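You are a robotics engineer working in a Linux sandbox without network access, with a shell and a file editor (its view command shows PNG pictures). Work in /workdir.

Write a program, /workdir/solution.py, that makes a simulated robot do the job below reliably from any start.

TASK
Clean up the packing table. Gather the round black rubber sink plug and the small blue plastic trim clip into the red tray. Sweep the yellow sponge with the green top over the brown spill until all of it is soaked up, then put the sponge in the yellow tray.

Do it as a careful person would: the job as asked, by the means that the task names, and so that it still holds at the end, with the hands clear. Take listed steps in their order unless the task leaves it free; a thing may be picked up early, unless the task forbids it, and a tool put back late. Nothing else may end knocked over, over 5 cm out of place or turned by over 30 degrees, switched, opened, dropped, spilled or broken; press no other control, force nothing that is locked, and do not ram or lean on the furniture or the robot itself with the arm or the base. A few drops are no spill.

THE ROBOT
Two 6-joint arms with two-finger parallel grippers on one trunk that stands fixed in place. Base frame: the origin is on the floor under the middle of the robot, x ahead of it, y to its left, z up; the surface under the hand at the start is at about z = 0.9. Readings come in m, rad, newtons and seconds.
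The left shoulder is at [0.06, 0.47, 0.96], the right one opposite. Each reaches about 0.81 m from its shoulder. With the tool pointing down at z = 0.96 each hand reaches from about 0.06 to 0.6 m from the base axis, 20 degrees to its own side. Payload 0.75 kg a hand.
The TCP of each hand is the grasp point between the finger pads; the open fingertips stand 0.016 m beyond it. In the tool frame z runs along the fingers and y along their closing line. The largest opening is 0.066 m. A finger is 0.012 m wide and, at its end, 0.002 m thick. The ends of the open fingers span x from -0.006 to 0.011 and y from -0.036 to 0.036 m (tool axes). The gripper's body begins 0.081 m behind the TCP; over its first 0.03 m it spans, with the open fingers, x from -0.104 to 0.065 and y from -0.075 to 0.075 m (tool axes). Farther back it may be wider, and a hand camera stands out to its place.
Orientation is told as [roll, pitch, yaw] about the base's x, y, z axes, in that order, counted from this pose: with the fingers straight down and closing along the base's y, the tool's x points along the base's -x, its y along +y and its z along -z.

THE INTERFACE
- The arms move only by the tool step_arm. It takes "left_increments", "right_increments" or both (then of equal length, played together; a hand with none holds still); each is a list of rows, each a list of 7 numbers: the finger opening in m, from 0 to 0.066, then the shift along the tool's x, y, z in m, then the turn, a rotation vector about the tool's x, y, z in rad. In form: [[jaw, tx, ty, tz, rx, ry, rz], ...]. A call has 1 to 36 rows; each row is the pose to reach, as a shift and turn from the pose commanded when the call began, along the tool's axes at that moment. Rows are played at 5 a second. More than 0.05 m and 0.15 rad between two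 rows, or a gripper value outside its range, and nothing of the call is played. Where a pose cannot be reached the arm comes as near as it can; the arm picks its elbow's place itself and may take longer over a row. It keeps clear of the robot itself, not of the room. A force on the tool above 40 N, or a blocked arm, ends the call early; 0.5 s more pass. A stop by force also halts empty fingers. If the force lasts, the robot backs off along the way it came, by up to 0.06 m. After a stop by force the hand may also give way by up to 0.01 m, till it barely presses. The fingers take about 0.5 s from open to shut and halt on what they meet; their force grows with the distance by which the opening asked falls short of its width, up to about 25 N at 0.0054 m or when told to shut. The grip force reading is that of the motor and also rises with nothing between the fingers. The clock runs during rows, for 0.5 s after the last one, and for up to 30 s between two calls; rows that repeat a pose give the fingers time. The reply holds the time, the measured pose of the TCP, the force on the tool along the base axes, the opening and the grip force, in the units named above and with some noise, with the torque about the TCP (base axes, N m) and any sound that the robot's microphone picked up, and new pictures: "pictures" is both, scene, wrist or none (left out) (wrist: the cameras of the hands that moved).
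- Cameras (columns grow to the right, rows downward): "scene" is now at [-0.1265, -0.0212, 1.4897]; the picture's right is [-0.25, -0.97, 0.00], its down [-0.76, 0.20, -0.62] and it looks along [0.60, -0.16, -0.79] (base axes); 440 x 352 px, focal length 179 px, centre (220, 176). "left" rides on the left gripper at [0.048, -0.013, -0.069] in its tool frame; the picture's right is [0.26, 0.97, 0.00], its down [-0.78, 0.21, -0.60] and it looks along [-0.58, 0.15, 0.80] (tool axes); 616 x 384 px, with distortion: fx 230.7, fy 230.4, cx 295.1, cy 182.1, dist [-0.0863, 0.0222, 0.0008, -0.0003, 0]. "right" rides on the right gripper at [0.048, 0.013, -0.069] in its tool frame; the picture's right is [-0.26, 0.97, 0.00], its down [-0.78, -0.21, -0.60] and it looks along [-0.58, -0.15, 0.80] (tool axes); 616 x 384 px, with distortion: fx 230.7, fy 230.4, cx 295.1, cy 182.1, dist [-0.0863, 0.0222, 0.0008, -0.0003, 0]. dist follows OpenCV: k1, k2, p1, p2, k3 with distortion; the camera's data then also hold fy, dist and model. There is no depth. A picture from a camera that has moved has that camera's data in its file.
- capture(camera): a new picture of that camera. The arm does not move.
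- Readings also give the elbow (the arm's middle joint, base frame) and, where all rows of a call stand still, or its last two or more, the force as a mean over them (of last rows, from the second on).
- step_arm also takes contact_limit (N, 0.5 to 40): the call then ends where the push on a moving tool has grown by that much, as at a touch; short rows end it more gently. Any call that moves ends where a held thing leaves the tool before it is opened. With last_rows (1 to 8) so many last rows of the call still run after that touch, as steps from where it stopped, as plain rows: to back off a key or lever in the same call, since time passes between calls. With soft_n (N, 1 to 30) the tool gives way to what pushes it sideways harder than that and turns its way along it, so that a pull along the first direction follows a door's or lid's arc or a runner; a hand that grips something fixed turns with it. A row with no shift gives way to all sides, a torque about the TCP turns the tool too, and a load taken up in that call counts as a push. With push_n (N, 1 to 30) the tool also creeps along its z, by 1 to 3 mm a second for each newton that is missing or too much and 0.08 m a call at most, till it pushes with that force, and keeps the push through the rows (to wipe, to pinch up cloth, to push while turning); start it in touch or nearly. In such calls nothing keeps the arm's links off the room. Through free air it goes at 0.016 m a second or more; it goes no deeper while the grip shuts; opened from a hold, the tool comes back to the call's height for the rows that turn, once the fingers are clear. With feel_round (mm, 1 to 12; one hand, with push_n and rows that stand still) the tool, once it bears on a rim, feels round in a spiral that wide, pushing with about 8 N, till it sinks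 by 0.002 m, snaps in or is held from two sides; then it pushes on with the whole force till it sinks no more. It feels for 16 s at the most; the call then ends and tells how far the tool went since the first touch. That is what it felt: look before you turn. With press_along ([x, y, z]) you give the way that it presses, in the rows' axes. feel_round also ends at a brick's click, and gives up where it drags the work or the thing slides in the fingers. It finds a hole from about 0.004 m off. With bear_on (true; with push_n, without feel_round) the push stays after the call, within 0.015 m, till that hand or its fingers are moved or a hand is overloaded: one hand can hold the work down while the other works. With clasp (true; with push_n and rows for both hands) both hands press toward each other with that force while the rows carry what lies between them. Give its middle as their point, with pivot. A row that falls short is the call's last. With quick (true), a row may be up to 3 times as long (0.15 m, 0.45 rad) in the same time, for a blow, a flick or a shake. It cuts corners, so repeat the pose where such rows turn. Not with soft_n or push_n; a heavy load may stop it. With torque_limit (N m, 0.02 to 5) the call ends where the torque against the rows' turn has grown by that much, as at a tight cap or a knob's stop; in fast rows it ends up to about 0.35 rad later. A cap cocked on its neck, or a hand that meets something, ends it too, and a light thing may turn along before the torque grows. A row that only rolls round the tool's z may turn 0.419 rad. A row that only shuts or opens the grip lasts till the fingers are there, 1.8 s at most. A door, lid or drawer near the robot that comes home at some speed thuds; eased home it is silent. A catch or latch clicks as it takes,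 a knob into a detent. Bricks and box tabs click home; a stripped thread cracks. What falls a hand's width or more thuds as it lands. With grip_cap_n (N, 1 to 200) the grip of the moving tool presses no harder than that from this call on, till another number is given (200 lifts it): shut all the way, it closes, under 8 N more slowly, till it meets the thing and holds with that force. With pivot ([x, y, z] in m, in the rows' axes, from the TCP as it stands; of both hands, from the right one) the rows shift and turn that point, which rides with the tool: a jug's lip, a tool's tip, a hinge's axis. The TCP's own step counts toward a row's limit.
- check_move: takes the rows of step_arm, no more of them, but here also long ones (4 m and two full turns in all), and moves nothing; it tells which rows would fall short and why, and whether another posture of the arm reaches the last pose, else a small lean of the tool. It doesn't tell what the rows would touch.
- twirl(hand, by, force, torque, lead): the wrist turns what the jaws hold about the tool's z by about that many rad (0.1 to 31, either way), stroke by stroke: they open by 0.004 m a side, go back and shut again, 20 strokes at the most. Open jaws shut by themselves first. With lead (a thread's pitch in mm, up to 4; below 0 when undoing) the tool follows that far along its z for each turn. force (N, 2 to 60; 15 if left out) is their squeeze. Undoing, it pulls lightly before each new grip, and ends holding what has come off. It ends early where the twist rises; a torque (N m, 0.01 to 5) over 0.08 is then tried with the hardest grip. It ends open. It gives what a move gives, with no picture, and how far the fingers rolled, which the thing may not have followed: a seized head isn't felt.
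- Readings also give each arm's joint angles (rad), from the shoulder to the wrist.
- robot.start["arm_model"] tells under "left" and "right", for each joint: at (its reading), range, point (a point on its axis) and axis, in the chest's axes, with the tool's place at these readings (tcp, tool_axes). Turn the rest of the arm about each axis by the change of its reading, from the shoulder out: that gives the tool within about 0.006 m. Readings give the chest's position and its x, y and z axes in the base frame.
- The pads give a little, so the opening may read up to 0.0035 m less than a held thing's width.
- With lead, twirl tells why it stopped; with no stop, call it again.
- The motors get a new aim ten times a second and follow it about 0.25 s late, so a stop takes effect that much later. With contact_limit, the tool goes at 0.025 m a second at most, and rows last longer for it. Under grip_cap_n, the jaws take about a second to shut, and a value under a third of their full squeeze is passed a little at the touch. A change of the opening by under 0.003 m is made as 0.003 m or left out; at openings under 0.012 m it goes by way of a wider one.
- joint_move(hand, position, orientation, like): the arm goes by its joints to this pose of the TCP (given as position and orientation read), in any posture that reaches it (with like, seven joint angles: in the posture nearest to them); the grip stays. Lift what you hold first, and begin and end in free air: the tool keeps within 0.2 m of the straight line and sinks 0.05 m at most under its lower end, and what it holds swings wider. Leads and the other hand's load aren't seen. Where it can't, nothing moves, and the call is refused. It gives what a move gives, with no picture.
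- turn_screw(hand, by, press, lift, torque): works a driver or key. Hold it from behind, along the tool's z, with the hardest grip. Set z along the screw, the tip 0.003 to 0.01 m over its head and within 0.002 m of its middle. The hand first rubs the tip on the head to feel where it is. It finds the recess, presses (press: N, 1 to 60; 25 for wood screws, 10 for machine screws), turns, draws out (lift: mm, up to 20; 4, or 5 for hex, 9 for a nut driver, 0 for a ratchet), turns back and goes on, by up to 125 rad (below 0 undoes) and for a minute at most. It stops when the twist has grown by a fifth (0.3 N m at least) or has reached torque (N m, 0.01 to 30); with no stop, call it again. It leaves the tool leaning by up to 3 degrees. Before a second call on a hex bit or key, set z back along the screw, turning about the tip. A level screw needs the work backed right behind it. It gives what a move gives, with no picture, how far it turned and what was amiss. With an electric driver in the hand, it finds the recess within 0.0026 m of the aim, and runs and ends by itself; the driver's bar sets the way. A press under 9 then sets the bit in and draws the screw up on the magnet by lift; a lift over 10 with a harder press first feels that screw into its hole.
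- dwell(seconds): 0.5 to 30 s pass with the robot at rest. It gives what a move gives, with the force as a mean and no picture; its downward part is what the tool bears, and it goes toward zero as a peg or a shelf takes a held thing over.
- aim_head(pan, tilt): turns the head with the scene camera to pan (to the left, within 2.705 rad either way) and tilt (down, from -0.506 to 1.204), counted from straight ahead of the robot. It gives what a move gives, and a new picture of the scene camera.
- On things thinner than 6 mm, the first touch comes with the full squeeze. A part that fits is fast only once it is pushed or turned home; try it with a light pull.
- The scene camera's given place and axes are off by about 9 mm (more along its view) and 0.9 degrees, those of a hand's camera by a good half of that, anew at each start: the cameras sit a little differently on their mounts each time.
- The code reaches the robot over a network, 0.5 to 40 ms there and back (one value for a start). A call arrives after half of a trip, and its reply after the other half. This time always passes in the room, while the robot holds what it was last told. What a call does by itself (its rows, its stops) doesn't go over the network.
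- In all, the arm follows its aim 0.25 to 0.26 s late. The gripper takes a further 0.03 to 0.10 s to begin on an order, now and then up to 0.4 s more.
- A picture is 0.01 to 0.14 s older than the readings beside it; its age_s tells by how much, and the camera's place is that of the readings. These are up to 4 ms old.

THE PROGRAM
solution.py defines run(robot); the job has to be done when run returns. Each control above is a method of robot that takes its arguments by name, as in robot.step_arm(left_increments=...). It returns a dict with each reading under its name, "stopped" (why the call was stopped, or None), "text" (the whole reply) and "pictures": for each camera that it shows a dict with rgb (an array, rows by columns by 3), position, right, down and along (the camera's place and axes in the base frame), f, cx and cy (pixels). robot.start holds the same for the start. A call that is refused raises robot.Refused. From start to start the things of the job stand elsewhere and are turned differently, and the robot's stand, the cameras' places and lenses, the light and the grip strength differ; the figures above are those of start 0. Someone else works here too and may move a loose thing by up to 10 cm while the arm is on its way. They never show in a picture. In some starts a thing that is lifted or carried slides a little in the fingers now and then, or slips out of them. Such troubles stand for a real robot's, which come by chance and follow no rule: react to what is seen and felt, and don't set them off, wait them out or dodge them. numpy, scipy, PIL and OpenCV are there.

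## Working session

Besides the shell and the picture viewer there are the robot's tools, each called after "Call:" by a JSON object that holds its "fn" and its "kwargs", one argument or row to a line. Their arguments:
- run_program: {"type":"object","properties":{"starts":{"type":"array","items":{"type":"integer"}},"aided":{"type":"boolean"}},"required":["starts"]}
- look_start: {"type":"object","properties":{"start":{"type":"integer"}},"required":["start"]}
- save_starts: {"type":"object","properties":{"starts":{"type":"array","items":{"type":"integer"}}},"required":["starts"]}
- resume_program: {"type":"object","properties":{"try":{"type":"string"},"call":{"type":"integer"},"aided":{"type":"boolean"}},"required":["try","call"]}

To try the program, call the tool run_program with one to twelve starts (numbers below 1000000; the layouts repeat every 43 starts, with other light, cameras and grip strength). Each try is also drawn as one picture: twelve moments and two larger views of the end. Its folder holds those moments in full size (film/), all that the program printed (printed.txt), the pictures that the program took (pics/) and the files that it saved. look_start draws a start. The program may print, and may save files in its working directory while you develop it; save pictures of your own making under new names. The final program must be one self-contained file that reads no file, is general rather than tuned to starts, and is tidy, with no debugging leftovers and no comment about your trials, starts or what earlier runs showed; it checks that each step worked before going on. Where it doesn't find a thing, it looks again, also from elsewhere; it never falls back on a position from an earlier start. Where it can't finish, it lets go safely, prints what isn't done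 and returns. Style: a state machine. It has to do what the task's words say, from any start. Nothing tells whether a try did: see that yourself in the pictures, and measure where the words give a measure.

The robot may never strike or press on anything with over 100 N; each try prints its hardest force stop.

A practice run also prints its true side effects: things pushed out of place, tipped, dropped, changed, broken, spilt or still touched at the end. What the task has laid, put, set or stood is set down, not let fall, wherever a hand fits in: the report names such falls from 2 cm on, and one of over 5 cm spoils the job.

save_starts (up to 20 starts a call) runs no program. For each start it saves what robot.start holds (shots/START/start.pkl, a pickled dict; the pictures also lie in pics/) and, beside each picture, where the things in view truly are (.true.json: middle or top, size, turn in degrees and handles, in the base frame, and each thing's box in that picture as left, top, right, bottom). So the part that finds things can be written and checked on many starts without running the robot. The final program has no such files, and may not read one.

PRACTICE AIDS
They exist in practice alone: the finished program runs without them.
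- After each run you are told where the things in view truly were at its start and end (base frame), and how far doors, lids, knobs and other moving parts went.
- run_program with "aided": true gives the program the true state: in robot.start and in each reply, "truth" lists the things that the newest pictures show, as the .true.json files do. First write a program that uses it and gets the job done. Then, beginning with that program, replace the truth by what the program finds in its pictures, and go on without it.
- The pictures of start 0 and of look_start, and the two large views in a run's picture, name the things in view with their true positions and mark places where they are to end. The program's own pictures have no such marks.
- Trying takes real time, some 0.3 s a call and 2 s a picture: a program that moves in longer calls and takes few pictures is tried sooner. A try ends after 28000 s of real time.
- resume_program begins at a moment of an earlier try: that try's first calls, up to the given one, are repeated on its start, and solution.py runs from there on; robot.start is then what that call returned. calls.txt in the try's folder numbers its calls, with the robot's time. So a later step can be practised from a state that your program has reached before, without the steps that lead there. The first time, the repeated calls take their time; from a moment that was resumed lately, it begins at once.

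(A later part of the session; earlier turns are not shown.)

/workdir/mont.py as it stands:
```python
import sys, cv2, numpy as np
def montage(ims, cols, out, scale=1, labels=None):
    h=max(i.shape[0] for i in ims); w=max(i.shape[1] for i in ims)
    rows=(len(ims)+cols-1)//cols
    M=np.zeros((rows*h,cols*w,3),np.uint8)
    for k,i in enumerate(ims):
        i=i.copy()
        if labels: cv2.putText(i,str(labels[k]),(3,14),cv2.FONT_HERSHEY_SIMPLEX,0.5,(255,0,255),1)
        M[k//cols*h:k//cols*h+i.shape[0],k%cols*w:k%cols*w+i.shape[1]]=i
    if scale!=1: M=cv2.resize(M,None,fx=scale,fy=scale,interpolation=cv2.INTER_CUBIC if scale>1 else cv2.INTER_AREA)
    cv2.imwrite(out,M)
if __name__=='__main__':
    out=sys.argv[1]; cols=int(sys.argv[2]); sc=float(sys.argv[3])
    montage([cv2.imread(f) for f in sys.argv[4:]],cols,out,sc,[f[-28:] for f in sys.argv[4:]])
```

```bash
cd /workdir && cat src/e_job.py; cat build.py
```

```text
# ---------------------------------------------------------------- the job

class State(Enum):
    SURVEY = auto()
    FIND_PART = auto()
    PICK_PART = auto()
    SET_DOWN_PART = auto()
    FIND_TRAY = auto()
    MAP_SPILL = auto()
    FIND_SPONGE = auto()
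    LEVEL_SPONGE = auto()
    FREE_SPONGE = auto()
    PICK_SPONGE = auto()
    WIPE = auto()
    CHECK_SPILL = auto()
    STOW_SPONGE = auto()
    SEAT_SPONGE = auto()
    LEAVE_SPONGE = auto()
    UNHOOK_SPONGE = auto()
    WITHDRAW = auto()
    DONE = auto()


PARKED = {"left": (0.22, 0.47, 1.12, -0.5, 0, 0), "right": (0.22, -0.47, 1.14, 0.5, 0, 0)}
LOOKOUTS = {"left": ((0.30, 0.12), (0.27, 0.29), (0.44, 0.30), (0.43, 0.10), (0.22, 0.10), (0.32, -0.03)),
            "right": ((0.30, -0.25), (0.43, -0.22), (0.30, -0.08), (0.22, -0.22), (0.42, -0.06))}
WATCH = np.array([0.33, 0.27, 1.10, -1.0, 0, 0])
TABLE_MIDDLE = (0.43, -0.05)
ATTEMPTS = 10


class Job:
    """The state machine. Each state is a method that checks its own outcome and gives the next state."""

    def __init__(self, robot):
        self.robot, self.faults = robot, (Setback, robot.Refused, ValueError, IndexError, cv2.error)
        self.left, self.right = Hand(robot, "left"), Hand(robot, "right")
        self.goals = [PLUG, CLIP, "spill", SPONGE]
        self.visits, self.undone = Counter(), []
        self.grip = self.spill = self.spill_outline = self.slide = self.lie = self.stowed = None
        self.spill_offset = self.tray_offset = self.witness = self.resting = self.front = None
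        self.tray_found = False
        self.ahead = 0.0

    def run(self):
        state = State.SURVEY
        while state is not State.DONE:
            dbg('STATE', state.name)
            self.visits[state] += 1
            try:
                state = getattr(self, state.name.lower())() if self.visits[state] <= ATTEMPTS else self.give_up()
            except self.faults as setback:
                print(f"{state.name}: {setback}")
                dbg('SETBACK', setback)
                if self.stowed is None:
                    self.make_safe(let_go=False)
                state = self.resume()
        print("Not done: " + ", ".join(self.undone) if self.undone else "The job is done.")

    def resume(self):
        """The state from which the present goal is pursued, by what the hands hold."""
        if not self.goals:
            return State.WITHDRAW
        if self.goals[0] in (PLUG, CLIP):
            return State.SET_DOWN_PART if self.left.load else State.FIND_PART
        if not self.tray_found:
            return State.FIND_TRAY
        if self.goals[0] == "spill" and self.spill is None:
            return State.MAP_SPILL
        if self.stowed is not None:
            return State.LEAVE_SPONGE
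        if not self.right.load:
            return State.FIND_SPONGE
        return State.WIPE if self.goals[0] == "spill" else State.STOW_SPONGE

    def next_goal(self):
        self.goals.pop(0)
        self.visits.clear()
        return self.resume()

    def give_up(self):
        if not self.goals:
            self.undone.append("withdrawing the hands")
            return State.DONE
        goal = self.goals[0]
        self.undone.append("wiping up the spill" if goal == "spill" else f"putting away the {goal.name}")
        self.stowed = None
        self.make_safe(let_go=goal != "spill")
        return self.next_goal()

    def make_safe(self, let_go):
        """Lifts the hands off the table. What they hold is kept, or set down where they are."""
        for hand in (self.left, self.right):
            try:
                if hand.holding() and let_go:
                    hand.lower(np.r_[hand.pose[:Z], self.grip[Z], hand.pose[YAW:]])
                if hand.load and (let_go or not hand.holding()):
                    hand.places[hand.load] = hand.tips * [1, 1, 0]
                    hand.release(hand.width + 0.007)
                if hand is self.right and not hand.load and hand.jaw == SPONGE_SQUEEZE:
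                    hand.release()
                height = self.grip[Z] + 0.05 if hand.load else TABLE + 0.1
                if hand.pose[Z] < height:
                    hand.rise_by(height - hand.pose[Z])
                if not hand.load and hand.jaw < OPEN:
                    hand.move(jaw=OPEN, rest=2)
            except self.faults as setback:
                print(f"While making the {hand.side} hand safe: {setback}")

    # ---- finding things

    def park(self, hand):
        goal = hand.within_reach(np.array(PARKED[hand.side]))
        if distance(hand.aim, goal) > 0.01 and not hand.load:
            hand.travel(goal, height=0.18, look=hand.calibrations < CALIBRATIONS)
            if hand.calibrations < CALIBRATIONS:
                hand.look()

    def head_view(self):
        self.park(self.left)
        self.park(self.right)
        return View(self.robot.aim_head(pan=0.0, tilt=0.8)["pictures"]["scene"])

    def hints(self, hand, thing):
        """Where a thing may be: where it was last seen, and what the head and the lookouts show."""
        def likely(view):
            return [blob.place for blob in candidates(view, thing)[:2] if blob.match > 0.4]

        if thing in hand.places:
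            yield hand.places[thing]
        if thing is not CLIP:
            yield from likely(self.head_view())
        for spot in LOOKOUTS[hand.side]:
            hand.travel(np.r_[spot, TABLE + 0.2, 0, 0, 0], look=True)
            yield from likely(hand.look())

    def locate(self, hand, thing):
        """Brings the hand's camera over a thing and measures its place. Gives None for an upset sponge."""
        small = thing in (PLUG, CLIP)
        for hint in self.hints(hand, thing):
            for _ in range(3):
                try:
                    hand.travel(hand.above(hint, 0.13 if small else 0.17), look=True)
                except Setback:
                    break
                if thing is SPONGE:
                    self.lie = sponge_lie(hand.look(), hint) or rough_lie(hand.look(), hint)
                    if self.lie is not None and distance(self.lie.top, hint) > 0.03:
                        hint = self.lie.top * [1, 1, 0]
                        continue
                    if self.lie is not None and not self.lie.level(0.16):
                        return None
                place = hand.see(thing, hint, FINE if small else COARSE)
                if place is None:
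                    break
                if distance(place, hint) < 0.04:
                    return place
                hint = place
        raise Setback(f"the {thing.name} is nowhere to be seen")

    def survey(self):
        view = self.head_view()
        places = {}
        for thing in (RED_TRAY, YELLOW_TRAY, SPONGE, PLUG, CARTON_END):
            blobs = [b for b in candidates(view, thing) if b.match > 0.4
                     and all(distance(b.place, place) > 0.04 for place in places.values())]
            if blobs:
                places[thing] = blobs[0].place
        if CARTON_END in places:
            end = places.pop(CARTON_END)
            away = heading(end[2]) * np.sign(heading(end[2]) @ (end[:2] - view.position[:2]))
            places[CARTON] = end + [*(CARTON.size[X] * away), 0]
        dbg('    head', {thing.name: place for thing, place in places.items()})
        self.front = min((place[X] for place in places.values()), default=TABLE_MIDDLE[X])
        self.left.places.update(places)
        self.right.places.update(places)
        return self.resume()

    # ---- gathering the plug and the clip

    def in_red_tray(self, part):
        tray = self.locate(self.left, RED_TRAY)
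        blobs = [b for b in candidates(self.left.look(), part) if b.match > 0.3 and RED_TRAY.holds(tray, b.place)]
        dbg('    in tray', part.name, [(b.place, round(b.match, 2)) for b in blobs])
        if blobs:
            self.left.places[part] = blobs[0].place
        return bool(blobs)

    def find_part(self):
        if self.in_red_tray(self.goals[0]):
            return self.next_goal()
        self.locate(self.left, self.goals[0])
        return State.PICK_PART

    def pick_part(self):
        hand, part = self.left, self.goals[0]
        opening, least, most, gentle = (OPEN, 0.036, 0.054, 10) if part is PLUG else (0.042, 0.004, 0.027, 4)
        place = hand.places[part]
        goal = plan_pick(hand, hand.shapes[part], place, opening, hand.obstacles)
        hand.travel(drawn_back(goal, 0.08), look=True)
        place = hand.confirm(part, within=0.025)
        goal = plan_pick(hand, hand.shapes[part], place, opening, hand.obstacles)
        hand.move(drawn_back(goal, 0.08), drawn_back(goal, 0.04), look=True)
        goal[:2] += hand.confirm(part)[:2] - place[:2]
        hand.move(jaw=opening)
        if hand.lower(goal) > 0.012:
            raise Setback(f"the fingers met something above the {part.name}")
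        hand.move(jaw=0.0, rest=3, grip_cap_n=15)
        if not least < hand.width < most:
            hand.release(opening)
            raise Setback(f"the fingers missed the {part.name}")
        hand.load, self.grip = part, hand.pose
        hand.rise_by(0.005, grip_cap_n=gentle)
        return State.SET_DOWN_PART

    def set_down_part(self):
        hand, part = self.left, self.goals[0]
        height = self.grip[Z] - TABLE + RED_TRAY.size[Z] + 0.02 + SAG
        tray = hand.places[RED_TRAY] if self.visits[State.SET_DOWN_PART] < 3 else self.locate(hand, RED_TRAY)
        opening = min(hand.width + 0.007, OPEN)
        lookout = shifted(hand.above(tray, 0.065), ahead=-0.035)
        hand.travel(np.r_[lookout[:Z], TABLE + height, lookout[YAW:]], height=height, look=True)
        tray = hand.confirm(RED_TRAY, within=0.03)
        neighbour = hand.places.get(PLUG) if part is CLIP else None
        goal = plan_set_down(hand, part, self.grip, opening, tray, hand.obstacles, neighbour)
        hand.travel(shifted(goal, up=0.05 + SAG), height=height)
        hand.nudge(shifted(goal, up=0.05))
        if hand.lower(goal) > 0.018:
            raise Setback(f"the {part.name} met something above the tray's floor")
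        hand.release(opening)
        hand.rise_by(0.05 + SAG)
        hand.move(jaw=OPEN)
        hand.places.pop(part)
        if not self.in_red_tray(part):
            raise Setback(f"the {part.name} is not in the red tray")
        return self.next_goal()

    # ---- wiping up the spill

    def find_tray(self):
        """Both hands measure the yellow tray, so that the left can later look for the right."""
        left, right = self.left, self.right
        tray = self.locate(right, YELLOW_TRAY)
        right.travel(shifted(right.above(tray, 0.08), ahead=-0.015), height=0.06, look=True)
        tray = right.confirm(YELLOW_TRAY, within=0.03)
        left.travel(WATCH, look=True)
        watched = left.see(YELLOW_TRAY, tray, COARSE)
        self.tray_found, self.tray_offset = True, None if watched is None else tray - watched
        return self.resume()

    def view_of(self, centre, eye):
        """A picture of the table round a centre, by a hand or, with None, by the head."""
        if eye is None:
            return self.head_view()
        eye.travel(eye.above(centre, 0.15), look=True)
        return eye.look()

    def map_spill(self):
        """The right hand needs the spill's outline for wiping, and another camera for checking the wipe."""
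        attempt = self.visits[State.MAP_SPILL] - 1
        centre, radius, outlines = TABLE_MIDDLE + min(attempt, 1) * 0.07 * heading(2.4 * attempt), 0.28, {}
        for eye in (None, self.left, self.right):
            outline = find_spill(self.view_of(centre, eye), centre, radius, self.right.places)
            if outline is not None:
                dbg('    spill', eye and eye.side, outline.mean(0), np.ptp(outline, axis=0), len(outline))
                outlines[eye], centre, radius = outline, outline.mean(0), 0.12
            if eye is self.left:
                eye.travel(WATCH)
        if len(outlines) < (2 if attempt < 2 else 1):
            raise Setback("the spill is not clearly to be seen")
        self.spill = list(outlines.values())[-1]
        self.right.see(RED_TRAY, self.right.places.get(RED_TRAY))
        self.witness = self.left if self.left in outlines else None
        self.spill_outline = outlines.get(self.witness, self.spill)
        self.spill_offset = centre - self.spill_outline.mean(0)
        return State.FIND_SPONGE

    def find_sponge(self):
        hand = self.right
        place = self.locate(hand, SPONGE)
        if place is None:
            return State.LEVEL_SPONGE
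        if self.goals[0] is SPONGE:
            fit = measure(hand.look(), YELLOW_TRAY, FINE, hand.places[YELLOW_TRAY])
            if YELLOW_TRAY.holds(fit.place if fit else hand.places[YELLOW_TRAY], place):
                dbg('    sponge top in tray', in_frame(place, fit.place if fit else hand.places[YELLOW_TRAY]), bool(fit))
                return self.next_goal()
        if CARTON in hand.places:
            hand.places[CARTON] = refine_carton(hand.look(), hand.places[CARTON])
        wanted_lean = np.clip(hand.above(hand.places[YELLOW_TRAY], 0.01)[LEAN], 0.2, 0.45)
        *self.slide, room = plan_slide(hand, place, wanted_lean, hand.obstacles)
        return State.PICK_SPONGE if room > 0.004 else State.FREE_SPONGE

    def level_sponge(self):
        """Lays the sponge flat with a light push: over if it stands, and off the rim if it rests on one."""
        hand, tray, lie = self.right, self.right.places[YELLOW_TRAY], self.lie
        bottom = lie.top - SPONGE.size[Z] * lie.normal
        if lie.normal[Z] < 0.1:
            way, height = -lie.normal[:2], 0.05
        elif lie.normal[Z] < math.cos(0.16):
            way, height = lie.normal[:2], 0.041
        else:
            way, height = tray[:2] - bottom[:2], 0.041
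        path = plan_level(hand, bottom, math.atan2(way[Y], way[X]), height, hand.obstacles)
        hand.travel(shifted(path[0], up=0.04 + SAG), height=0.12 + SAG, jaw=PUSHING)
        if hand.lower(shifted(path[0], up=-0.003), beyond=0.0) > 0.012:
            raise Setback("the fingers met something beside the sponge")
        hand.creep(hand.tips[Z] + 0.003)
        for pose in path[1:]:
            hand.nudge(pose, stride=0.005)
        hand.rise_by(0.05, stride=0.01)
        hand.move(jaw=OPEN)
        hand.places[SPONGE] = np.r_[bottom[:2], 0]
        return State.FIND_SPONGE

    def free_sponge(self):
        """Pushes the sponge away from what stands too near it for the open fingers."""
        hand = self.right
        place = hand.places[SPONGE]
        start, step = plan_push(hand, place, hand.obstacles, self.front)
        hand.travel(pointing(place, 0, start[YAW], start[LEAN], back=0.12), look=True)
        start[:2] += hand.confirm(SPONGE, within=0.02)[:2] - place[:2]
        hand.travel(shifted(start, up=0.075), height=0.1, jaw=PUSHING)
        if hand.lower(start, beyond=0.0) > 0.012:
            raise Setback("the fingers met something beside the sponge")
        hand.move(shifted(hand.pose, up=0.002) + step, stride=0.01)
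        hand.move(hand.aim - 0.012 * step / np.linalg.norm(step))
        hand.rise_by(0.08)
        hand.move(jaw=OPEN)
        hand.places[SPONGE] = hand.places[SPONGE] + [*step[:2], 0]
        return State.FIND_SPONGE

    def pick_sponge(self):
        hand, (yaw, first_lean, last_lean) = self.right, self.slide
        hand.travel(shifted(beside_sponge(hand.places[SPONGE], yaw, first_lean, -0.09), up=0.018), look=True)
        hand.nudge(beside_sponge(hand.confirm(SPONGE, within=0.02), yaw, first_lean, -0.08))
        try:
            place = self.slide_on(yaw, first_lean)
            hand.nudge(shifted(beside_sponge(place, yaw, last_lean, -0.008), up=0.002), stride=0.01)
            hand.settle(beside_sponge(place, yaw, last_lean, -0.005))
            hand.move(jaw=SPONGE_SQUEEZE, rest=3)
            hand.move(rest=2, look=True)
            self.ahead = hand.sponge_ahead(hand.pose)
            if hand.squeeze < 2.0 or abs(self.ahead) > 0.025:
                raise Setback("the fingers have no good hold of the sponge")
        except Setback:
            hand.release()
            hand.move(shifted(beside_sponge(hand.places[SPONGE], yaw, first_lean, -0.08), up=0.005), stride=0.01)
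            raise
        hand.load, self.grip = SPONGE, hand.pose
        hand.places.pop(SPONGE)
        hand.rise_by(0.03)
        return self.resume()

    def slide_on(self, yaw, lean):
        """The sponge is as wide as the fingers open, so they slide on over its end, steered by a picture a step."""
        hand = self.right
        place = first = hand.places[SPONGE]
        along = goal = -0.07
        for _ in range(20):
            hand.nudge(beside_sponge(place, yaw, lean, goal), look=True)
            place = hand.confirm(SPONGE, within=0.02)
            skew = wrap(place[2] - hand.pose[YAW], math.pi)
            along, aside = in_frame(hand.tips, np.r_[place[:2], hand.pose[YAW] + skew])
            dbg('    slide %.1f %.1f %.1f' % (along * 1000, aside * 1000, math.degrees(skew)))
            if along > -0.016 or distance(place, first) > 0.03:
                break
            goal = along + (0.007 if abs(aside) < 0.0015 and abs(skew) < 0.035 else 0.003)
        if along < -0.025:
            raise Setback("the fingers did not get round the sponge")
        return place

    def wipe(self):
        hand = self.right
        strokes = plan_wipe(hand, self.spill, self.grip, self.ahead, hand.obstacles, 0.004 * self.visits[State.CHECK_SPILL])
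        hand.travel(shifted(strokes[0][0], up=0.025), height=SPONGE_CARRY)
        hand.nudge(shifted(strokes[0][0], up=0.008))
        press = 0.005
        for start, end in strokes:
            hand.move(shifted(start, up=-press))
            for goal in (end, start):
                hand.move(shifted(goal, up=-press), stride=0.008)
                press = float(np.clip(press + 0.5 * (hand.pose[Z] - self.grip[Z] + 0.004), -0.003, 0.011))
        hand.rise_by(0.04)
        return State.CHECK_SPILL

    def check_spill(self):
        left, right = self.left, self.right
        centre = self.spill_outline.mean(0)
        right.travel(plan_aside(right, centre, self.grip, right.obstacles), height=SPONGE_CARRY, look=True)
        self.ahead = right.sponge_ahead(self.grip)
        remains = remains_of(self.view_of(centre, self.witness), self.spill_outline, right.places)
        dbg('    remains', len(remains), remains.mean(0) if len(remains) else '')
        left.travel(WATCH)
        if not len(remains):
            return self.next_goal()
        self.spill = remains + self.spill_offset
        return State.WIPE

    # ---- putting the sponge away

    def tray_has_moved(self):
        """The left hand looks at the yellow tray and passes its new place on to the right."""
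        watched = self.left.see(YELLOW_TRAY, None)
        if watched is None or self.tray_offset is None:
            return False
        moved = distance(watched + self.tray_offset, self.right.places[YELLOW_TRAY]) > 0.009
        dbg('    watched', (watched + self.tray_offset - self.right.places[YELLOW_TRAY]) * 1000)
        if moved:
            self.right.places[YELLOW_TRAY] = watched + self.tray_offset
        return moved

    def stow_sponge(self):
        hand = self.right
        self.left.travel(WATCH, look=True)
        self.tray_has_moved()
        touching, _ = plan_stow(hand, self.grip, self.ahead, hand.places[YELLOW_TRAY])
        hand.travel(shifted(touching, up=0.035 + SAG), height=SPONGE_CARRY + 0.01, look=True)
        self.ahead = hand.sponge_ahead(self.grip)
        self.left.move(look=True)
        if self.tray_has_moved():
            raise Setback("the yellow tray is not where it was")
        tray = hand.places[YELLOW_TRAY]
        touching, flat = plan_stow(hand, self.grip, self.ahead, tray)
        hand.nudge(shifted(touching, up=0.04))
        hand.lower(touching, beyond=0.0)
        hand.settle(flat)
        hand.release()
        self.stowed, hand.places[SPONGE] = flat, np.r_[tray[:2], flat[YAW]]
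        self.resting = Lie(np.r_[tray[:2], TABLE + WALL + SPONGE.size[Z]], UP)
        return State.SEAT_SPONGE

    def seat_sponge(self):
        """Where an end of the sponge has come down on the rim, the fingers take it again and move it over."""
        hand = self.right
        self.resting = sponge_lie(hand.look(), hand.places[SPONGE]) or self.resting
        slope = self.resting.normal[:2] @ heading(self.stowed[YAW])
        if abs(slope) < 0.17 or self.visits[State.SEAT_SPONGE] > 3:
            return State.LEAVE_SPONGE
        self.stowed = shifted(self.stowed, ahead=math.copysign(0.008, slope))
        hand.move(jaw=SPONGE_SQUEEZE, rest=3)
        hand.creep(hand.tips[Z] + 0.006)
        hand.nudge(shifted(self.stowed, up=0.008), stride=0.005)
        hand.lower(self.stowed, beyond=0.0)
        hand.settle(self.stowed)
        hand.release()
        return State.SEAT_SPONGE

    def leave_sponge(self):
        """A fingertip can catch in the sponge's side, so the hand creeps up and sees that the sponge stays behind."""
        hand = self.right
        if hand.jaw < OPEN:
            hand.release()
        resting = sponge_lie(hand.look(), hand.places[SPONGE]) or self.resting
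        for above in (0.009, 0.022):
            hand.creep(self.resting.top[Z] + above)
            self.lie = sponge_lie(hand.look(), hand.places[SPONGE])
            if self.lie is not None and self.lie.lifted_from(resting) and self.lie.lifted_from(self.resting):
                return State.UNHOOK_SPONGE
        self.stowed = None
        hand.rise_by(0.04)
        return State.FIND_SPONGE

    def unhook_sponge(self):
        """The free finger goes over the sponge and holds it down by its top while the caught one draws out."""
        hand = self.right
        caught = -np.sign(self.lie.normal[:2] @ heading(hand.pose[YAW] + math.pi / 2))
        hand.shift_jaw(SPONGE_SQUEEZE, still=caught)
        if hand.squeeze > 1.5:
            hand.lower(self.stowed, beyond=0.0)
            hand.release()
        else:
            hand.creep(self.resting.top[Z] - 0.003)
            hand.shift_jaw(OPEN, still=-caught)
        return State.LEAVE_SPONGE

    def withdraw(self):
        self.park(self.right)
        self.park(self.left)
        return State.DONE


def run(robot):
    Job(robot).run()
import sys,glob,re
src=''.join(open(f).read() for f in sorted(glob.glob('/workdir/src/[a-z]_*.py')))
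if 'final' in sys.argv:
    src=''.join(l for l in src.splitlines(True) if not l.strip().startswith('dbg('))
else:
    for f in sys.argv[1:]: src+=open(f).read()
    src+=open('/workdir/dev/proxy.py').read()
compile(src,'solution.py','exec')
open('/workdir/solution.py','w').write(src); print(len(src.splitlines()),'lines')
```

Call:
{"fn": "run_program", "kwargs": {
  "starts": [20,21,22,23,24,25]
}}

```text
start 20: the program ran to its end; ended at 254 s after 144 calls; force stops 0; side effects: none; picture: runs/043_start20/film.png
truly, at the start (base frame, m): trim clip middle [0.479, 0.193, 0.909], turned 127.0 degrees; parts tray middle [0.417, 0.072, 0.92], turned -140.0 degrees; sink plug middle [0.566, 0.021, 0.91], turned 89.0 degrees; sponge middle [0.46, -0.298, 0.916]; parts tray middle [0.62, -0.147, 0.915], turned 144.0 degrees; brake pad box middle [0.38, -0.45, 0.937], turned -86.0 degrees
truly, at the end (base frame, m): trim clip middle [0.396, 0.09, 0.913], turned 132.0 degrees; parts tray middle [0.42, 0.073, 0.92], turned -141.0 degrees; sink plug middle [0.436, 0.062, 0.914], turned 97.0 degrees; sponge middle [0.621, -0.145, 0.92]; parts tray middle [0.62, -0.147, 0.915], turned 143.0 degrees; brake pad box middle [0.38, -0.45, 0.937], turned -86.0 degrees; fuel filter box middle [0.38, -0.63, 0.97], turned -98.0 degrees
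truly, parts that move: top packing table drawer slides from 0 (shut) to 336 (open) mm: 0 at the start, 0 to 0 on the way, 0 at the end; scanner clear key slides from 0 (shut) to 4 (open) mm: -0 at the start, -0 to -0 on the way, -0 at the end; second packing table drawer slides from 0 (shut) to 336 (open) mm: 0 at the start, 0 to 0 on the way, 0 at the end
The job is done.

start 21: the program ran to its end; ended at 272 s after 133 calls; force stops 0; side effects: none; picture: runs/043_start21/film.png
truly, at the start (base frame, m): trim clip middle [0.38, 0.125, 0.909], turned -7.0 degrees; parts tray middle [0.488, 0.161, 0.92], turned -89.0 degrees; sink plug middle [0.538, -0.017, 0.91], turned 109.0 degrees; sponge middle [0.432, -0.273, 0.916]; parts tray middle [0.562, -0.161, 0.915], turned -98.0 degrees; brake pad box middle [0.38, -0.45, 0.937], turned -86.0 degrees
truly, at the end (base frame, m): trim clip middle [0.496, 0.155, 0.913], turned -52.0 degrees; parts tray middle [0.491, 0.163, 0.92], turned -89.0 degrees; sink plug middle [0.628, -0.016, 0.91], turned 110.0 degrees; sponge middle [0.56, -0.161, 0.92]; parts tray middle [0.562, -0.161, 0.915], turned -98.0 degrees; brake pad box middle [0.38, -0.45, 0.937], turned -86.0 degrees; fuel filter box middle [0.38, -0.63, 0.97], turned -98.0 degrees
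truly, parts that move: top packing table drawer slides from 0 (shut) to 336 (open) mm: 0 at the start, 0 to 0 on the way, 0 at the end; second packing table drawer slides from 0 (shut) to 336 (open) mm: 0 at the start, 0 to 0 on the way, 0 at the end
PICK_PART: the sink plug is not where it was
PICK_PART: it lies out of reach
PICK_PART: it lies out of reach
PICK_PART: it lies out of reach
PICK_PART: it lies out of reach
PICK_PART: it lies out of reach
PICK_PART: it lies out of reach
PICK_PART: it lies out of reach
PICK_PART: it lies out of reach
PICK_PART: it lies out of reach
Not done: putting away the sink plug

start 22: the program ran to its end; ended at 272 s after 169 calls; force stops 0; side effects: none; picture: runs/043_start22/film.png
truly, at the start (base frame, m): trim clip middle [0.366, 0.198, 0.909], turned -159.0 degrees; parts tray middle [0.423, 0.079, 0.92], turned -157.0 degrees; sink plug middle [0.655, 0.194, 0.91], turned 164.0 degrees; sponge middle [0.448, -0.155, 0.916]; parts tray middle [0.637, -0.135, 0.915], turned 11.0 degrees; brake pad box middle [0.43, -0.4, 0.937], turned -86.0 degrees
truly, at the end (base frame, m): trim clip middle [0.404, 0.103, 0.913], turned 110.0 degrees; parts tray middle [0.418, 0.08, 0.92], turned -157.0 degrees; sink plug middle [0.44, 0.075, 0.914], turned 168.0 degrees; sponge middle [0.633, -0.13, 0.92]; parts tray middle [0.637, -0.135, 0.915], turned 11.0 degrees; fuel filter box middle [0.43, -0.58, 0.97], turned -98.0 degrees; brake pad box middle [0.43, -0.4, 0.937], turned -86.0 degrees; parts tray middle [0.42, -0.8, 0.93], turned -90.0 degrees
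truly, parts that move: top packing table drawer slides from 0 (shut) to 336 (open) mm: 0 at the start, 0 to 0 on the way, 0 at the end; scanner clear key slides from 0 (shut) to 4 (open) mm: -0 at the start, -0 to -0 on the way, -0 at the end; second packing table drawer slides from 0 (shut) to 336 (open) mm: 0 at the start, 0 to 0 on the way, 0 at the end
WIPE: it lies out of reach
WIPE: it lies out of reach
WIPE: it lies out of reach
WIPE: it lies out of reach
WIPE: it lies out of reach
WIPE: it lies out of reach
WIPE: it lies out of reach
WIPE: it lies out of reach
WIPE: it lies out of reach
Not done: wiping up the spill

start 23: the program ran to its end; ended at 251 s after 140 calls; force stops 0; side effects: none; picture: runs/043_start23/film.png
truly, at the start (base frame, m): trim clip middle [0.322, 0.262, 0.909], turned -142.0 degrees; parts tray middle [0.472, 0.12, 0.92], turned 94.0 degrees; sink plug middle [0.658, 0.244, 0.91], turned 44.0 degrees; sponge middle [0.301, -0.133, 0.916]; parts tray middle [0.561, -0.082, 0.915], turned 67.0 degrees; brake pad box middle [0.38, -0.35, 0.937], turned -86.0 degrees
truly, at the end (base frame, m): trim clip middle [0.494, 0.127, 0.913], turned -173.0 degrees; parts tray middle [0.474, 0.12, 0.92], turned 94.0 degrees; sink plug middle [0.449, 0.116, 0.914], turned 69.0 degrees; sponge middle [0.558, -0.079, 0.92]; parts tray middle [0.561, -0.082, 0.915], turned 67.0 degrees; fuel filter box middle [0.38, -0.53, 0.97], turned -98.0 degrees; brake pad box middle [0.38, -0.35, 0.937], turned -86.0 degrees; parts tray middle [0.37, -0.75, 0.93], turned -90.0 degrees
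truly, parts that move: top packing table drawer slides from 0 (shut) to 336 (open) mm: 0 at the start, 0 to 0 on the way, 0 at the end; second packing table drawer slides from 0 (shut) to 336 (open) mm: 0 at the start, 0 to 0 on the way, 0 at the end
The job is done.

start 24: the program ran to its end; ended at 261 s after 148 calls; force stops 0; side effects: none; picture: runs/043_start24/film.png
truly, at the start (base frame, m): trim clip middle [0.508, 0.309, 0.909], turned 138.0 degrees; parts tray middle [0.375, 0.093, 0.92], turned 33.0 degrees; sink plug middle [0.629, 0.077, 0.91], turned 65.0 degrees; sponge middle [0.362, -0.218, 0.916]; parts tray middle [0.634, -0.143, 0.915], turned -92.0 degrees; brake pad box middle [0.43, -0.4, 0.937], turned -86.0 degrees
truly, at the end (base frame, m): trim clip middle [0.353, 0.107, 0.913], turned 125.0 degrees; parts tray middle [0.373, 0.091, 0.92], turned 33.0 degrees; sink plug middle [0.383, 0.075, 0.914], turned 43.0 degrees; sponge middle [0.636, -0.146, 0.92]; parts tray middle [0.633, -0.144, 0.915], turned -92.0 degrees; fuel filter box middle [0.43, -0.58, 0.97], turned -98.0 degrees; brake pad box middle [0.43, -0.4, 0.937], turned -86.0 degrees; parts tray middle [0.42, -0.8, 0.93], turned -90.0 degrees
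truly, parts that move: top packing table drawer slides from 0 (shut) to 336 (open) mm: 0 at the start, 0 to 0 on the way, 0 at the end; scanner clear key slides from 0 (shut) to 4 (open) mm: -0 at the start, -0 to -0 on the way, -0 at the end; second packing table drawer slides from 0 (shut) to 336 (open) mm: 0 at the start, 0 to 0 on the way, 0 at the end
The job is done.

start 25: the program ran to its end; ended at 277 s after 168 calls; force stops 0; side effects: none; picture: runs/043_start25/film.png
truly, at the start (base frame, m): trim clip middle [0.534, 0.175, 0.909], turned 143.0 degrees; parts tray middle [0.404, 0.092, 0.92], turned -123.0 degrees; sink plug middle [0.494, 0.27, 0.91], turned -140.0 degrees; sponge middle [0.374, -0.249, 0.916]; parts tray middle [0.552, -0.193, 0.915], turned -170.0 degrees; brake pad box middle [0.43, -0.4, 0.937], turned -86.0 degrees
truly, at the end (base frame, m): trim clip middle [0.379, 0.106, 0.913], turned 160.0 degrees; parts tray middle [0.407, 0.097, 0.92], turned -122.0 degrees; sink plug middle [0.426, 0.082, 0.914], turned -150.0 degrees; sponge middle [0.553, -0.194, 0.92]; parts tray middle [0.552, -0.193, 0.915], turned -170.0 degrees; fuel filter box middle [0.43, -0.58, 0.97], turned -98.0 degrees; brake pad box middle [0.43, -0.4, 0.937], turned -86.0 degrees; parts tray middle [0.42, -0.8, 0.93], turned -90.0 degrees
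truly, parts that move: top packing table drawer slides from 0 (shut) to 336 (open) mm: 0 at the start, 0 to 0 on the way, 0 at the end; scanner clear key slides from 0 (shut) to 4 (open) mm: -0 at the start, -0 to -0 on the way, -0 at the end; second packing table drawer slides from 0 (shut) to 336 (open) mm: 0 at the start, 0 to 0 on the way, 0 at the end
The job is done.
```

```bash
cd /workdir && cat tr.sh; ls runs/043_start22 runs/043_start22/pics | head -80; grep -n -A12 "STATE MAP_SPILL" runs/043_start22/*.txt | head -60
```

```text
#!/bin/bash
# usage: tr.sh run from to   (brief trace without moves when 4th arg given)
f=/workdir/runs/$1/trace.txt
if [ -n "$4" ]; then awk -v a="$2" -v b="$3" '$0~a{f=1} f&&$0~b{exit} f{print}' $f | grep -v '^  #' | cut -c1-170
else awk -v a="$2" -v b="$3" '$0~a{f=1} f&&$0~b{exit} f{print}' $f | sed 's/ pic *//' | cut -c1-170; fi
runs/043_start22:
calls.txt
film
film.png
log.pkl
pics
printed.txt
solution.py
trace.txt

runs/043_start22/pics:
000_left.json
000_left.png
000_right.json
000_right.png
000_scene.json
000_scene.png
001_left.json
001_left.png
002_right.json
002_right.png
004_scene.json
004_scene.png
005_left.json
005_left.png
006_left.json
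006_left.png
008_left.json
008_left.png
009_left.json
009_left.png
021_left.json
021_left.png
040_left.json
040_left.png
041_left.json
041_left.png
043_left.json
043_left.png
044_left.json
044_left.png
046_left.json
046_left.png
047_left.json
047_left.png
060_left.json
060_left.png
076_left.json
076_left.png
077_right.json
077_right.png
079_right.json
079_right.png
080_right.json
080_right.png
081_left.json
081_left.png
084_right.json
084_right.png
086_scene.json
086_scene.png
087_left.json
087_left.png
090_right.json
090_right.png
091_right.json
091_right.png
093_right.json
093_right.png
094_right.json
094_right.png
096_right.json
096_right.png
097_right.json
097_right.png
099_right.json
099_right.png
100_right.json
100_right.png
101_right.json
runs/043_start22/trace.txt:130:STATE MAP_SPILL
runs/043_start22/trace.txt-131-  #65 l t=114.8 n=13 p=[0.2219, 0.472, 1.1153] o=[0.026, 0.016, -0.496] F=[8.57, -1.73, 7.22] w=0.066 ff=0.0 pic   
runs/043_start22/trace.txt-132-  #66 r t=120.1 n=24 p=[0.2217, -0.4725, 1.1418] o=[-0.079, -0.063, 0.501] F=[8.82, 1.36, 7.78] w=0.066 ff=0.1 pic   
runs/043_start22/trace.txt-133-    calibrate right 5 [-0.0056 -0.0049  0.004 ] 0.0002
runs/043_start22/trace.txt-134-  #67 aim_head {'pan': 0.0, 'tilt': 0.8}
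runs/043_start22/trace.txt-135-    spill None [ 0.4214 -0.0836] [0.058 0.07 ] 817
runs/043_start22/trace.txt-136-  #68 l t=126.4 n=23 p=[0.3752, -0.0111, 1.0456] o=[0.022, -0.396, -0.995] F=[-12.11, 19.59, -9.62] w=0.066 ff=0.1 pic   
runs/043_start22/trace.txt-137-    spill left [ 0.4283 -0.0599] [0.064 0.076] 981
runs/043_start22/trace.txt-138-  #69 l t=129.6 n=13 p=[0.3326, 0.2665, 1.0916] o=[0.005, 0.042, -1.0] F=[11.22, -10.1, 5.88] w=0.066 ff=0.1 pic   
runs/043_start22/trace.txt-139-  #70 r t=134.0 n=19 p=[0.404, -0.0928, 1.0698] o=[-0.103, -0.164, 0.85] F=[-13.24, -17.17, -10.91] w=0.066 ff=0.0 pic   
runs/043_start22/trace.txt-140-    spill right [ 0.4151 -0.0396] [0.06  0.078] 879
runs/043_start22/trace.txt-141-    fit red tray [0.404  0.1051 0.4911] err [-0.7 -0.6] 0.002 match 0.18 misfit 0.30 shown 0.24 belied 0.00
runs/043_start22/trace.txt-142-STATE FIND_SPONGE
```

View /workdir/runs/043_start22/film.png

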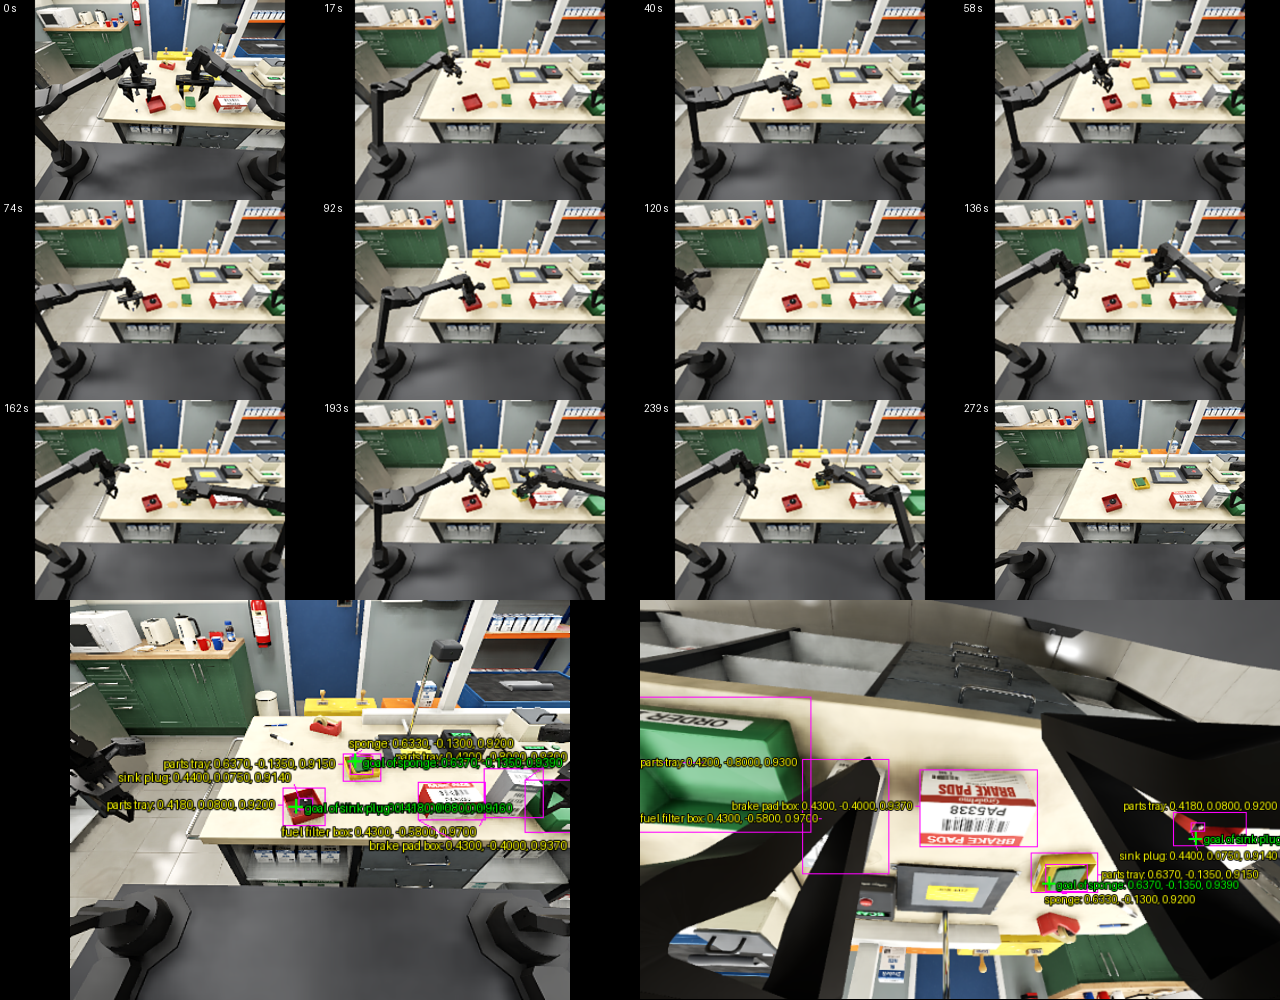

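View /workdir/runs/043_start21/film.png

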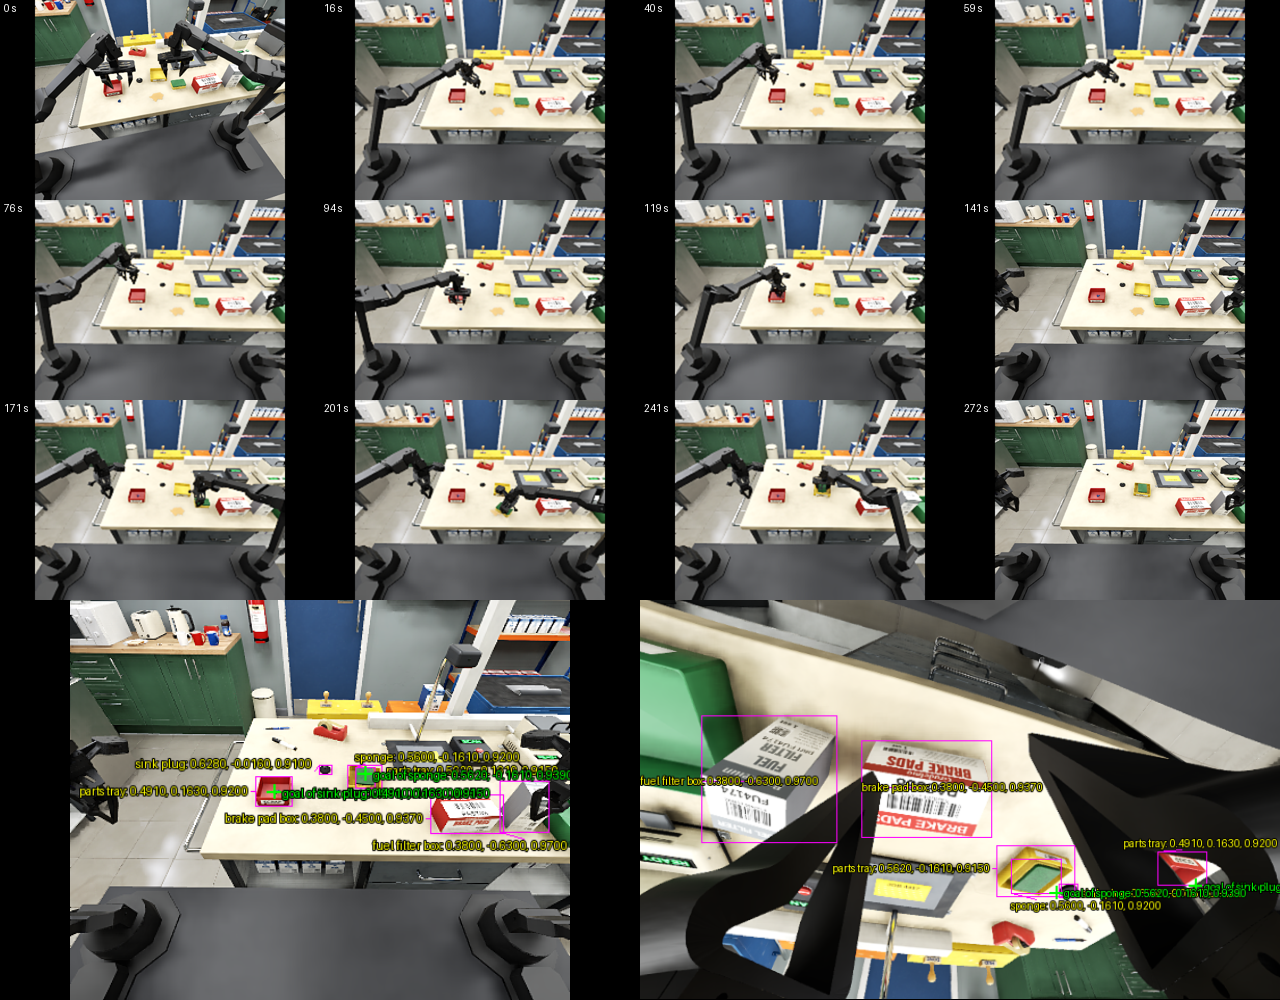

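```bash
cd /workdir && ./tr.sh 043_start22 'STATE WIPE' 'STATE STOW' | head -50; cat dev/checks.py; python3 dev/checks.py 043 4 0.9
```

```text
STATE WIPE
    choose: slack 0.0350 room 0.0000 cost 0.0129
  #93 r t=167.6 n=20 p=[0.4459, -0.0802, 0.9643] o=[-0.1, -0.412, 1.724] F=[1.7, 2.4, 8.0] w=0.0451 ff=6.0
  #94 r t=168.5 n=2 p=[0.4455, -0.08, 0.9371] o=[-0.075, -0.415, 1.718] F=[2.1, 2.1, 6.5] w=0.0451 ff=5.5
  #95 r t=169.6 n=2 p=[0.4469, -0.0809, 0.9291] o=[-0.091, -0.415, 1.722] F=[-1.0, 0.1, 2.5] w=0.0451 ff=5.4
  #96 r t=171.0 n=4 p=[0.444, -0.0642, 0.9287] o=[-0.089, -0.414, 1.723] F=[-15.1, -14.5, -2.9] w=0.0451 ff=6.0
  #97 r t=172.3 n=4 p=[0.4459, -0.0753, 0.9185] o=[-0.073, -0.412, 1.721] F=[16.1, 14.6, 5.2] w=0.0453 ff=6.5
  #98 r t=173.2 n=2 p=[0.4366, -0.0816, 0.9191] o=[-0.073, -0.408, 1.716] F=[17.7, 13.7, 3.6] w=0.0453 ff=6.6
  #99 r t=174.4 n=3 p=[0.4315, -0.0722, 0.9235] o=[-0.079, -0.408, 1.717] F=[-9.2, -7.8, -3.4] w=0.0451 ff=6.7
  #100 r t=175.5 n=3 p=[0.4311, -0.0774, 0.9197] o=[-0.07, -0.407, 1.719] F=[14.6, 13.7, 2.8] w=0.0451 ff=6.7
  #101 r t=176.4 n=2 p=[0.4219, -0.0826, 0.9199] o=[-0.07, -0.403, 1.716] F=[16.8, 11.8, 0.5] w=0.0451 ff=6.3
  #102 r t=177.6 n=3 p=[0.4182, -0.0759, 0.9229] o=[-0.073, -0.405, 1.714] F=[-1.8, -2.5, -3.2] w=0.0451 ff=5.8
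  #103 r t=178.7 n=3 p=[0.4183, -0.0807, 0.9203] o=[-0.068, -0.404, 1.715] F=[14.1, 15.0, 2.0] w=0.0451 ff=5.7
  #104 r t=179.7 n=2 p=[0.409, -0.0856, 0.9211] o=[-0.065, -0.401, 1.71] F=[16.4, 12.8, 0.0] w=0.0451 ff=6.2
  #105 r t=180.8 n=3 p=[0.4064, -0.0749, 0.9284] o=[-0.08, -0.408, 1.715] F=[-8.7, -9.0, -4.3] w=0.0451 ff=6.5
  #106 r t=181.9 n=3 p=[0.4069, -0.0825, 0.9216] o=[-0.07, -0.402, 1.714] F=[13.5, 13.3, 1.7] w=0.0451 ff=6.4
  #107 r t=182.8 n=2 p=[0.3969, -0.0869, 0.9213] o=[-0.068, -0.4, 1.714] F=[15.3, 12.6, 0.4] w=0.0451 ff=6.0
  #108 r t=184.0 n=3 p=[0.393, -0.0794, 0.9248] o=[-0.071, -0.403, 1.714] F=[-5.8, -6.0, -4.4] w=0.0451 ff=6.4
  #109 r t=185.1 n=3 p=[0.3953, -0.0848, 0.9224] o=[-0.07, -0.4, 1.714] F=[13.4, 13.4, 0.0] w=0.0451 ff=5.8
  #110 r t=186.2 n=3 p=[0.3927, -0.087, 0.9532] o=[-0.056, -0.393, 1.71] F=[-0.9, 1.3, -8.4] w=0.0451 ff=5.5
STATE CHECK_SPILL
    choose: slack 0.0350 room 0.0306 cost 0.0000
  #111 r t=189.4 n=13 p=[0.4277, -0.2268, 0.9922] o=[-0.063, -0.48, 0.616] F=[13.52, 10.35, 1.35] w=0.0451 ff=5.7
    ahead 0.005959389933065912 0.011841070382100014
  #112 l t=192.6 n=13 p=[0.3844, 0.0081, 1.048] o=[0.016, -0.347, -0.972] F=[-12.02, 18.72, -8.07] w=0.066 ff=0.0
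    remains 39 [ 0.4294 -0.016 ]
  #113 l t=195.8 n=13 p=[0.3353, 0.2664, 1.0887] o=[0.003, 0.047, -0.996] F=[11.62, -9.74, 5.83] w=0.066 ff=0.1
STATE WIPE
SETBACK it lies out of reach
STATE WIPE
SETBACK it lies out of reach
STATE WIPE
SETBACK it lies out of reach
STATE WIPE
SETBACK it lies out of reach
STATE WIPE
SETBACK it lies out of reach
STATE WIPE
SETBACK it lies out of reach
STATE WIPE
SETBACK it lies out of reach
STATE WIPE
SETBACK it lies out of reach
STATE WIPE
SETBACK it lies out of reach
STATE WIPE
import sys,re,glob,pickle,cv2,numpy as np; sys.path.insert(0,'/workdir')
from mont import montage
ims=[];lab=[]
for d in sorted(glob.glob(f'/workdir/runs/{sys.argv[1]}_start*'),key=lambda d:int(d.split('start')[-1])):
    log=pickle.load(open(d+'/log.pkl','rb')); t=open(d+'/trace.txt').read().splitlines(); last=None
    for l in t:
        m=re.match(r'  #(\d+) ',l)
        if m: last=int(m[1])
        if l.startswith('    remains') or l.startswith('    spill left'):
            p=list(log[last][2]['pictures'].values())[0]; ims.append(np.ascontiguousarray(p['rgb'][:260,130:470,::-1])); lab.append(d.split('start')[-1]+' '+' '.join(l.split()[:2]))
montage(ims,int(sys.argv[2]),'/workdir/tmp/a.png',float(sys.argv[3]),lab)
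```

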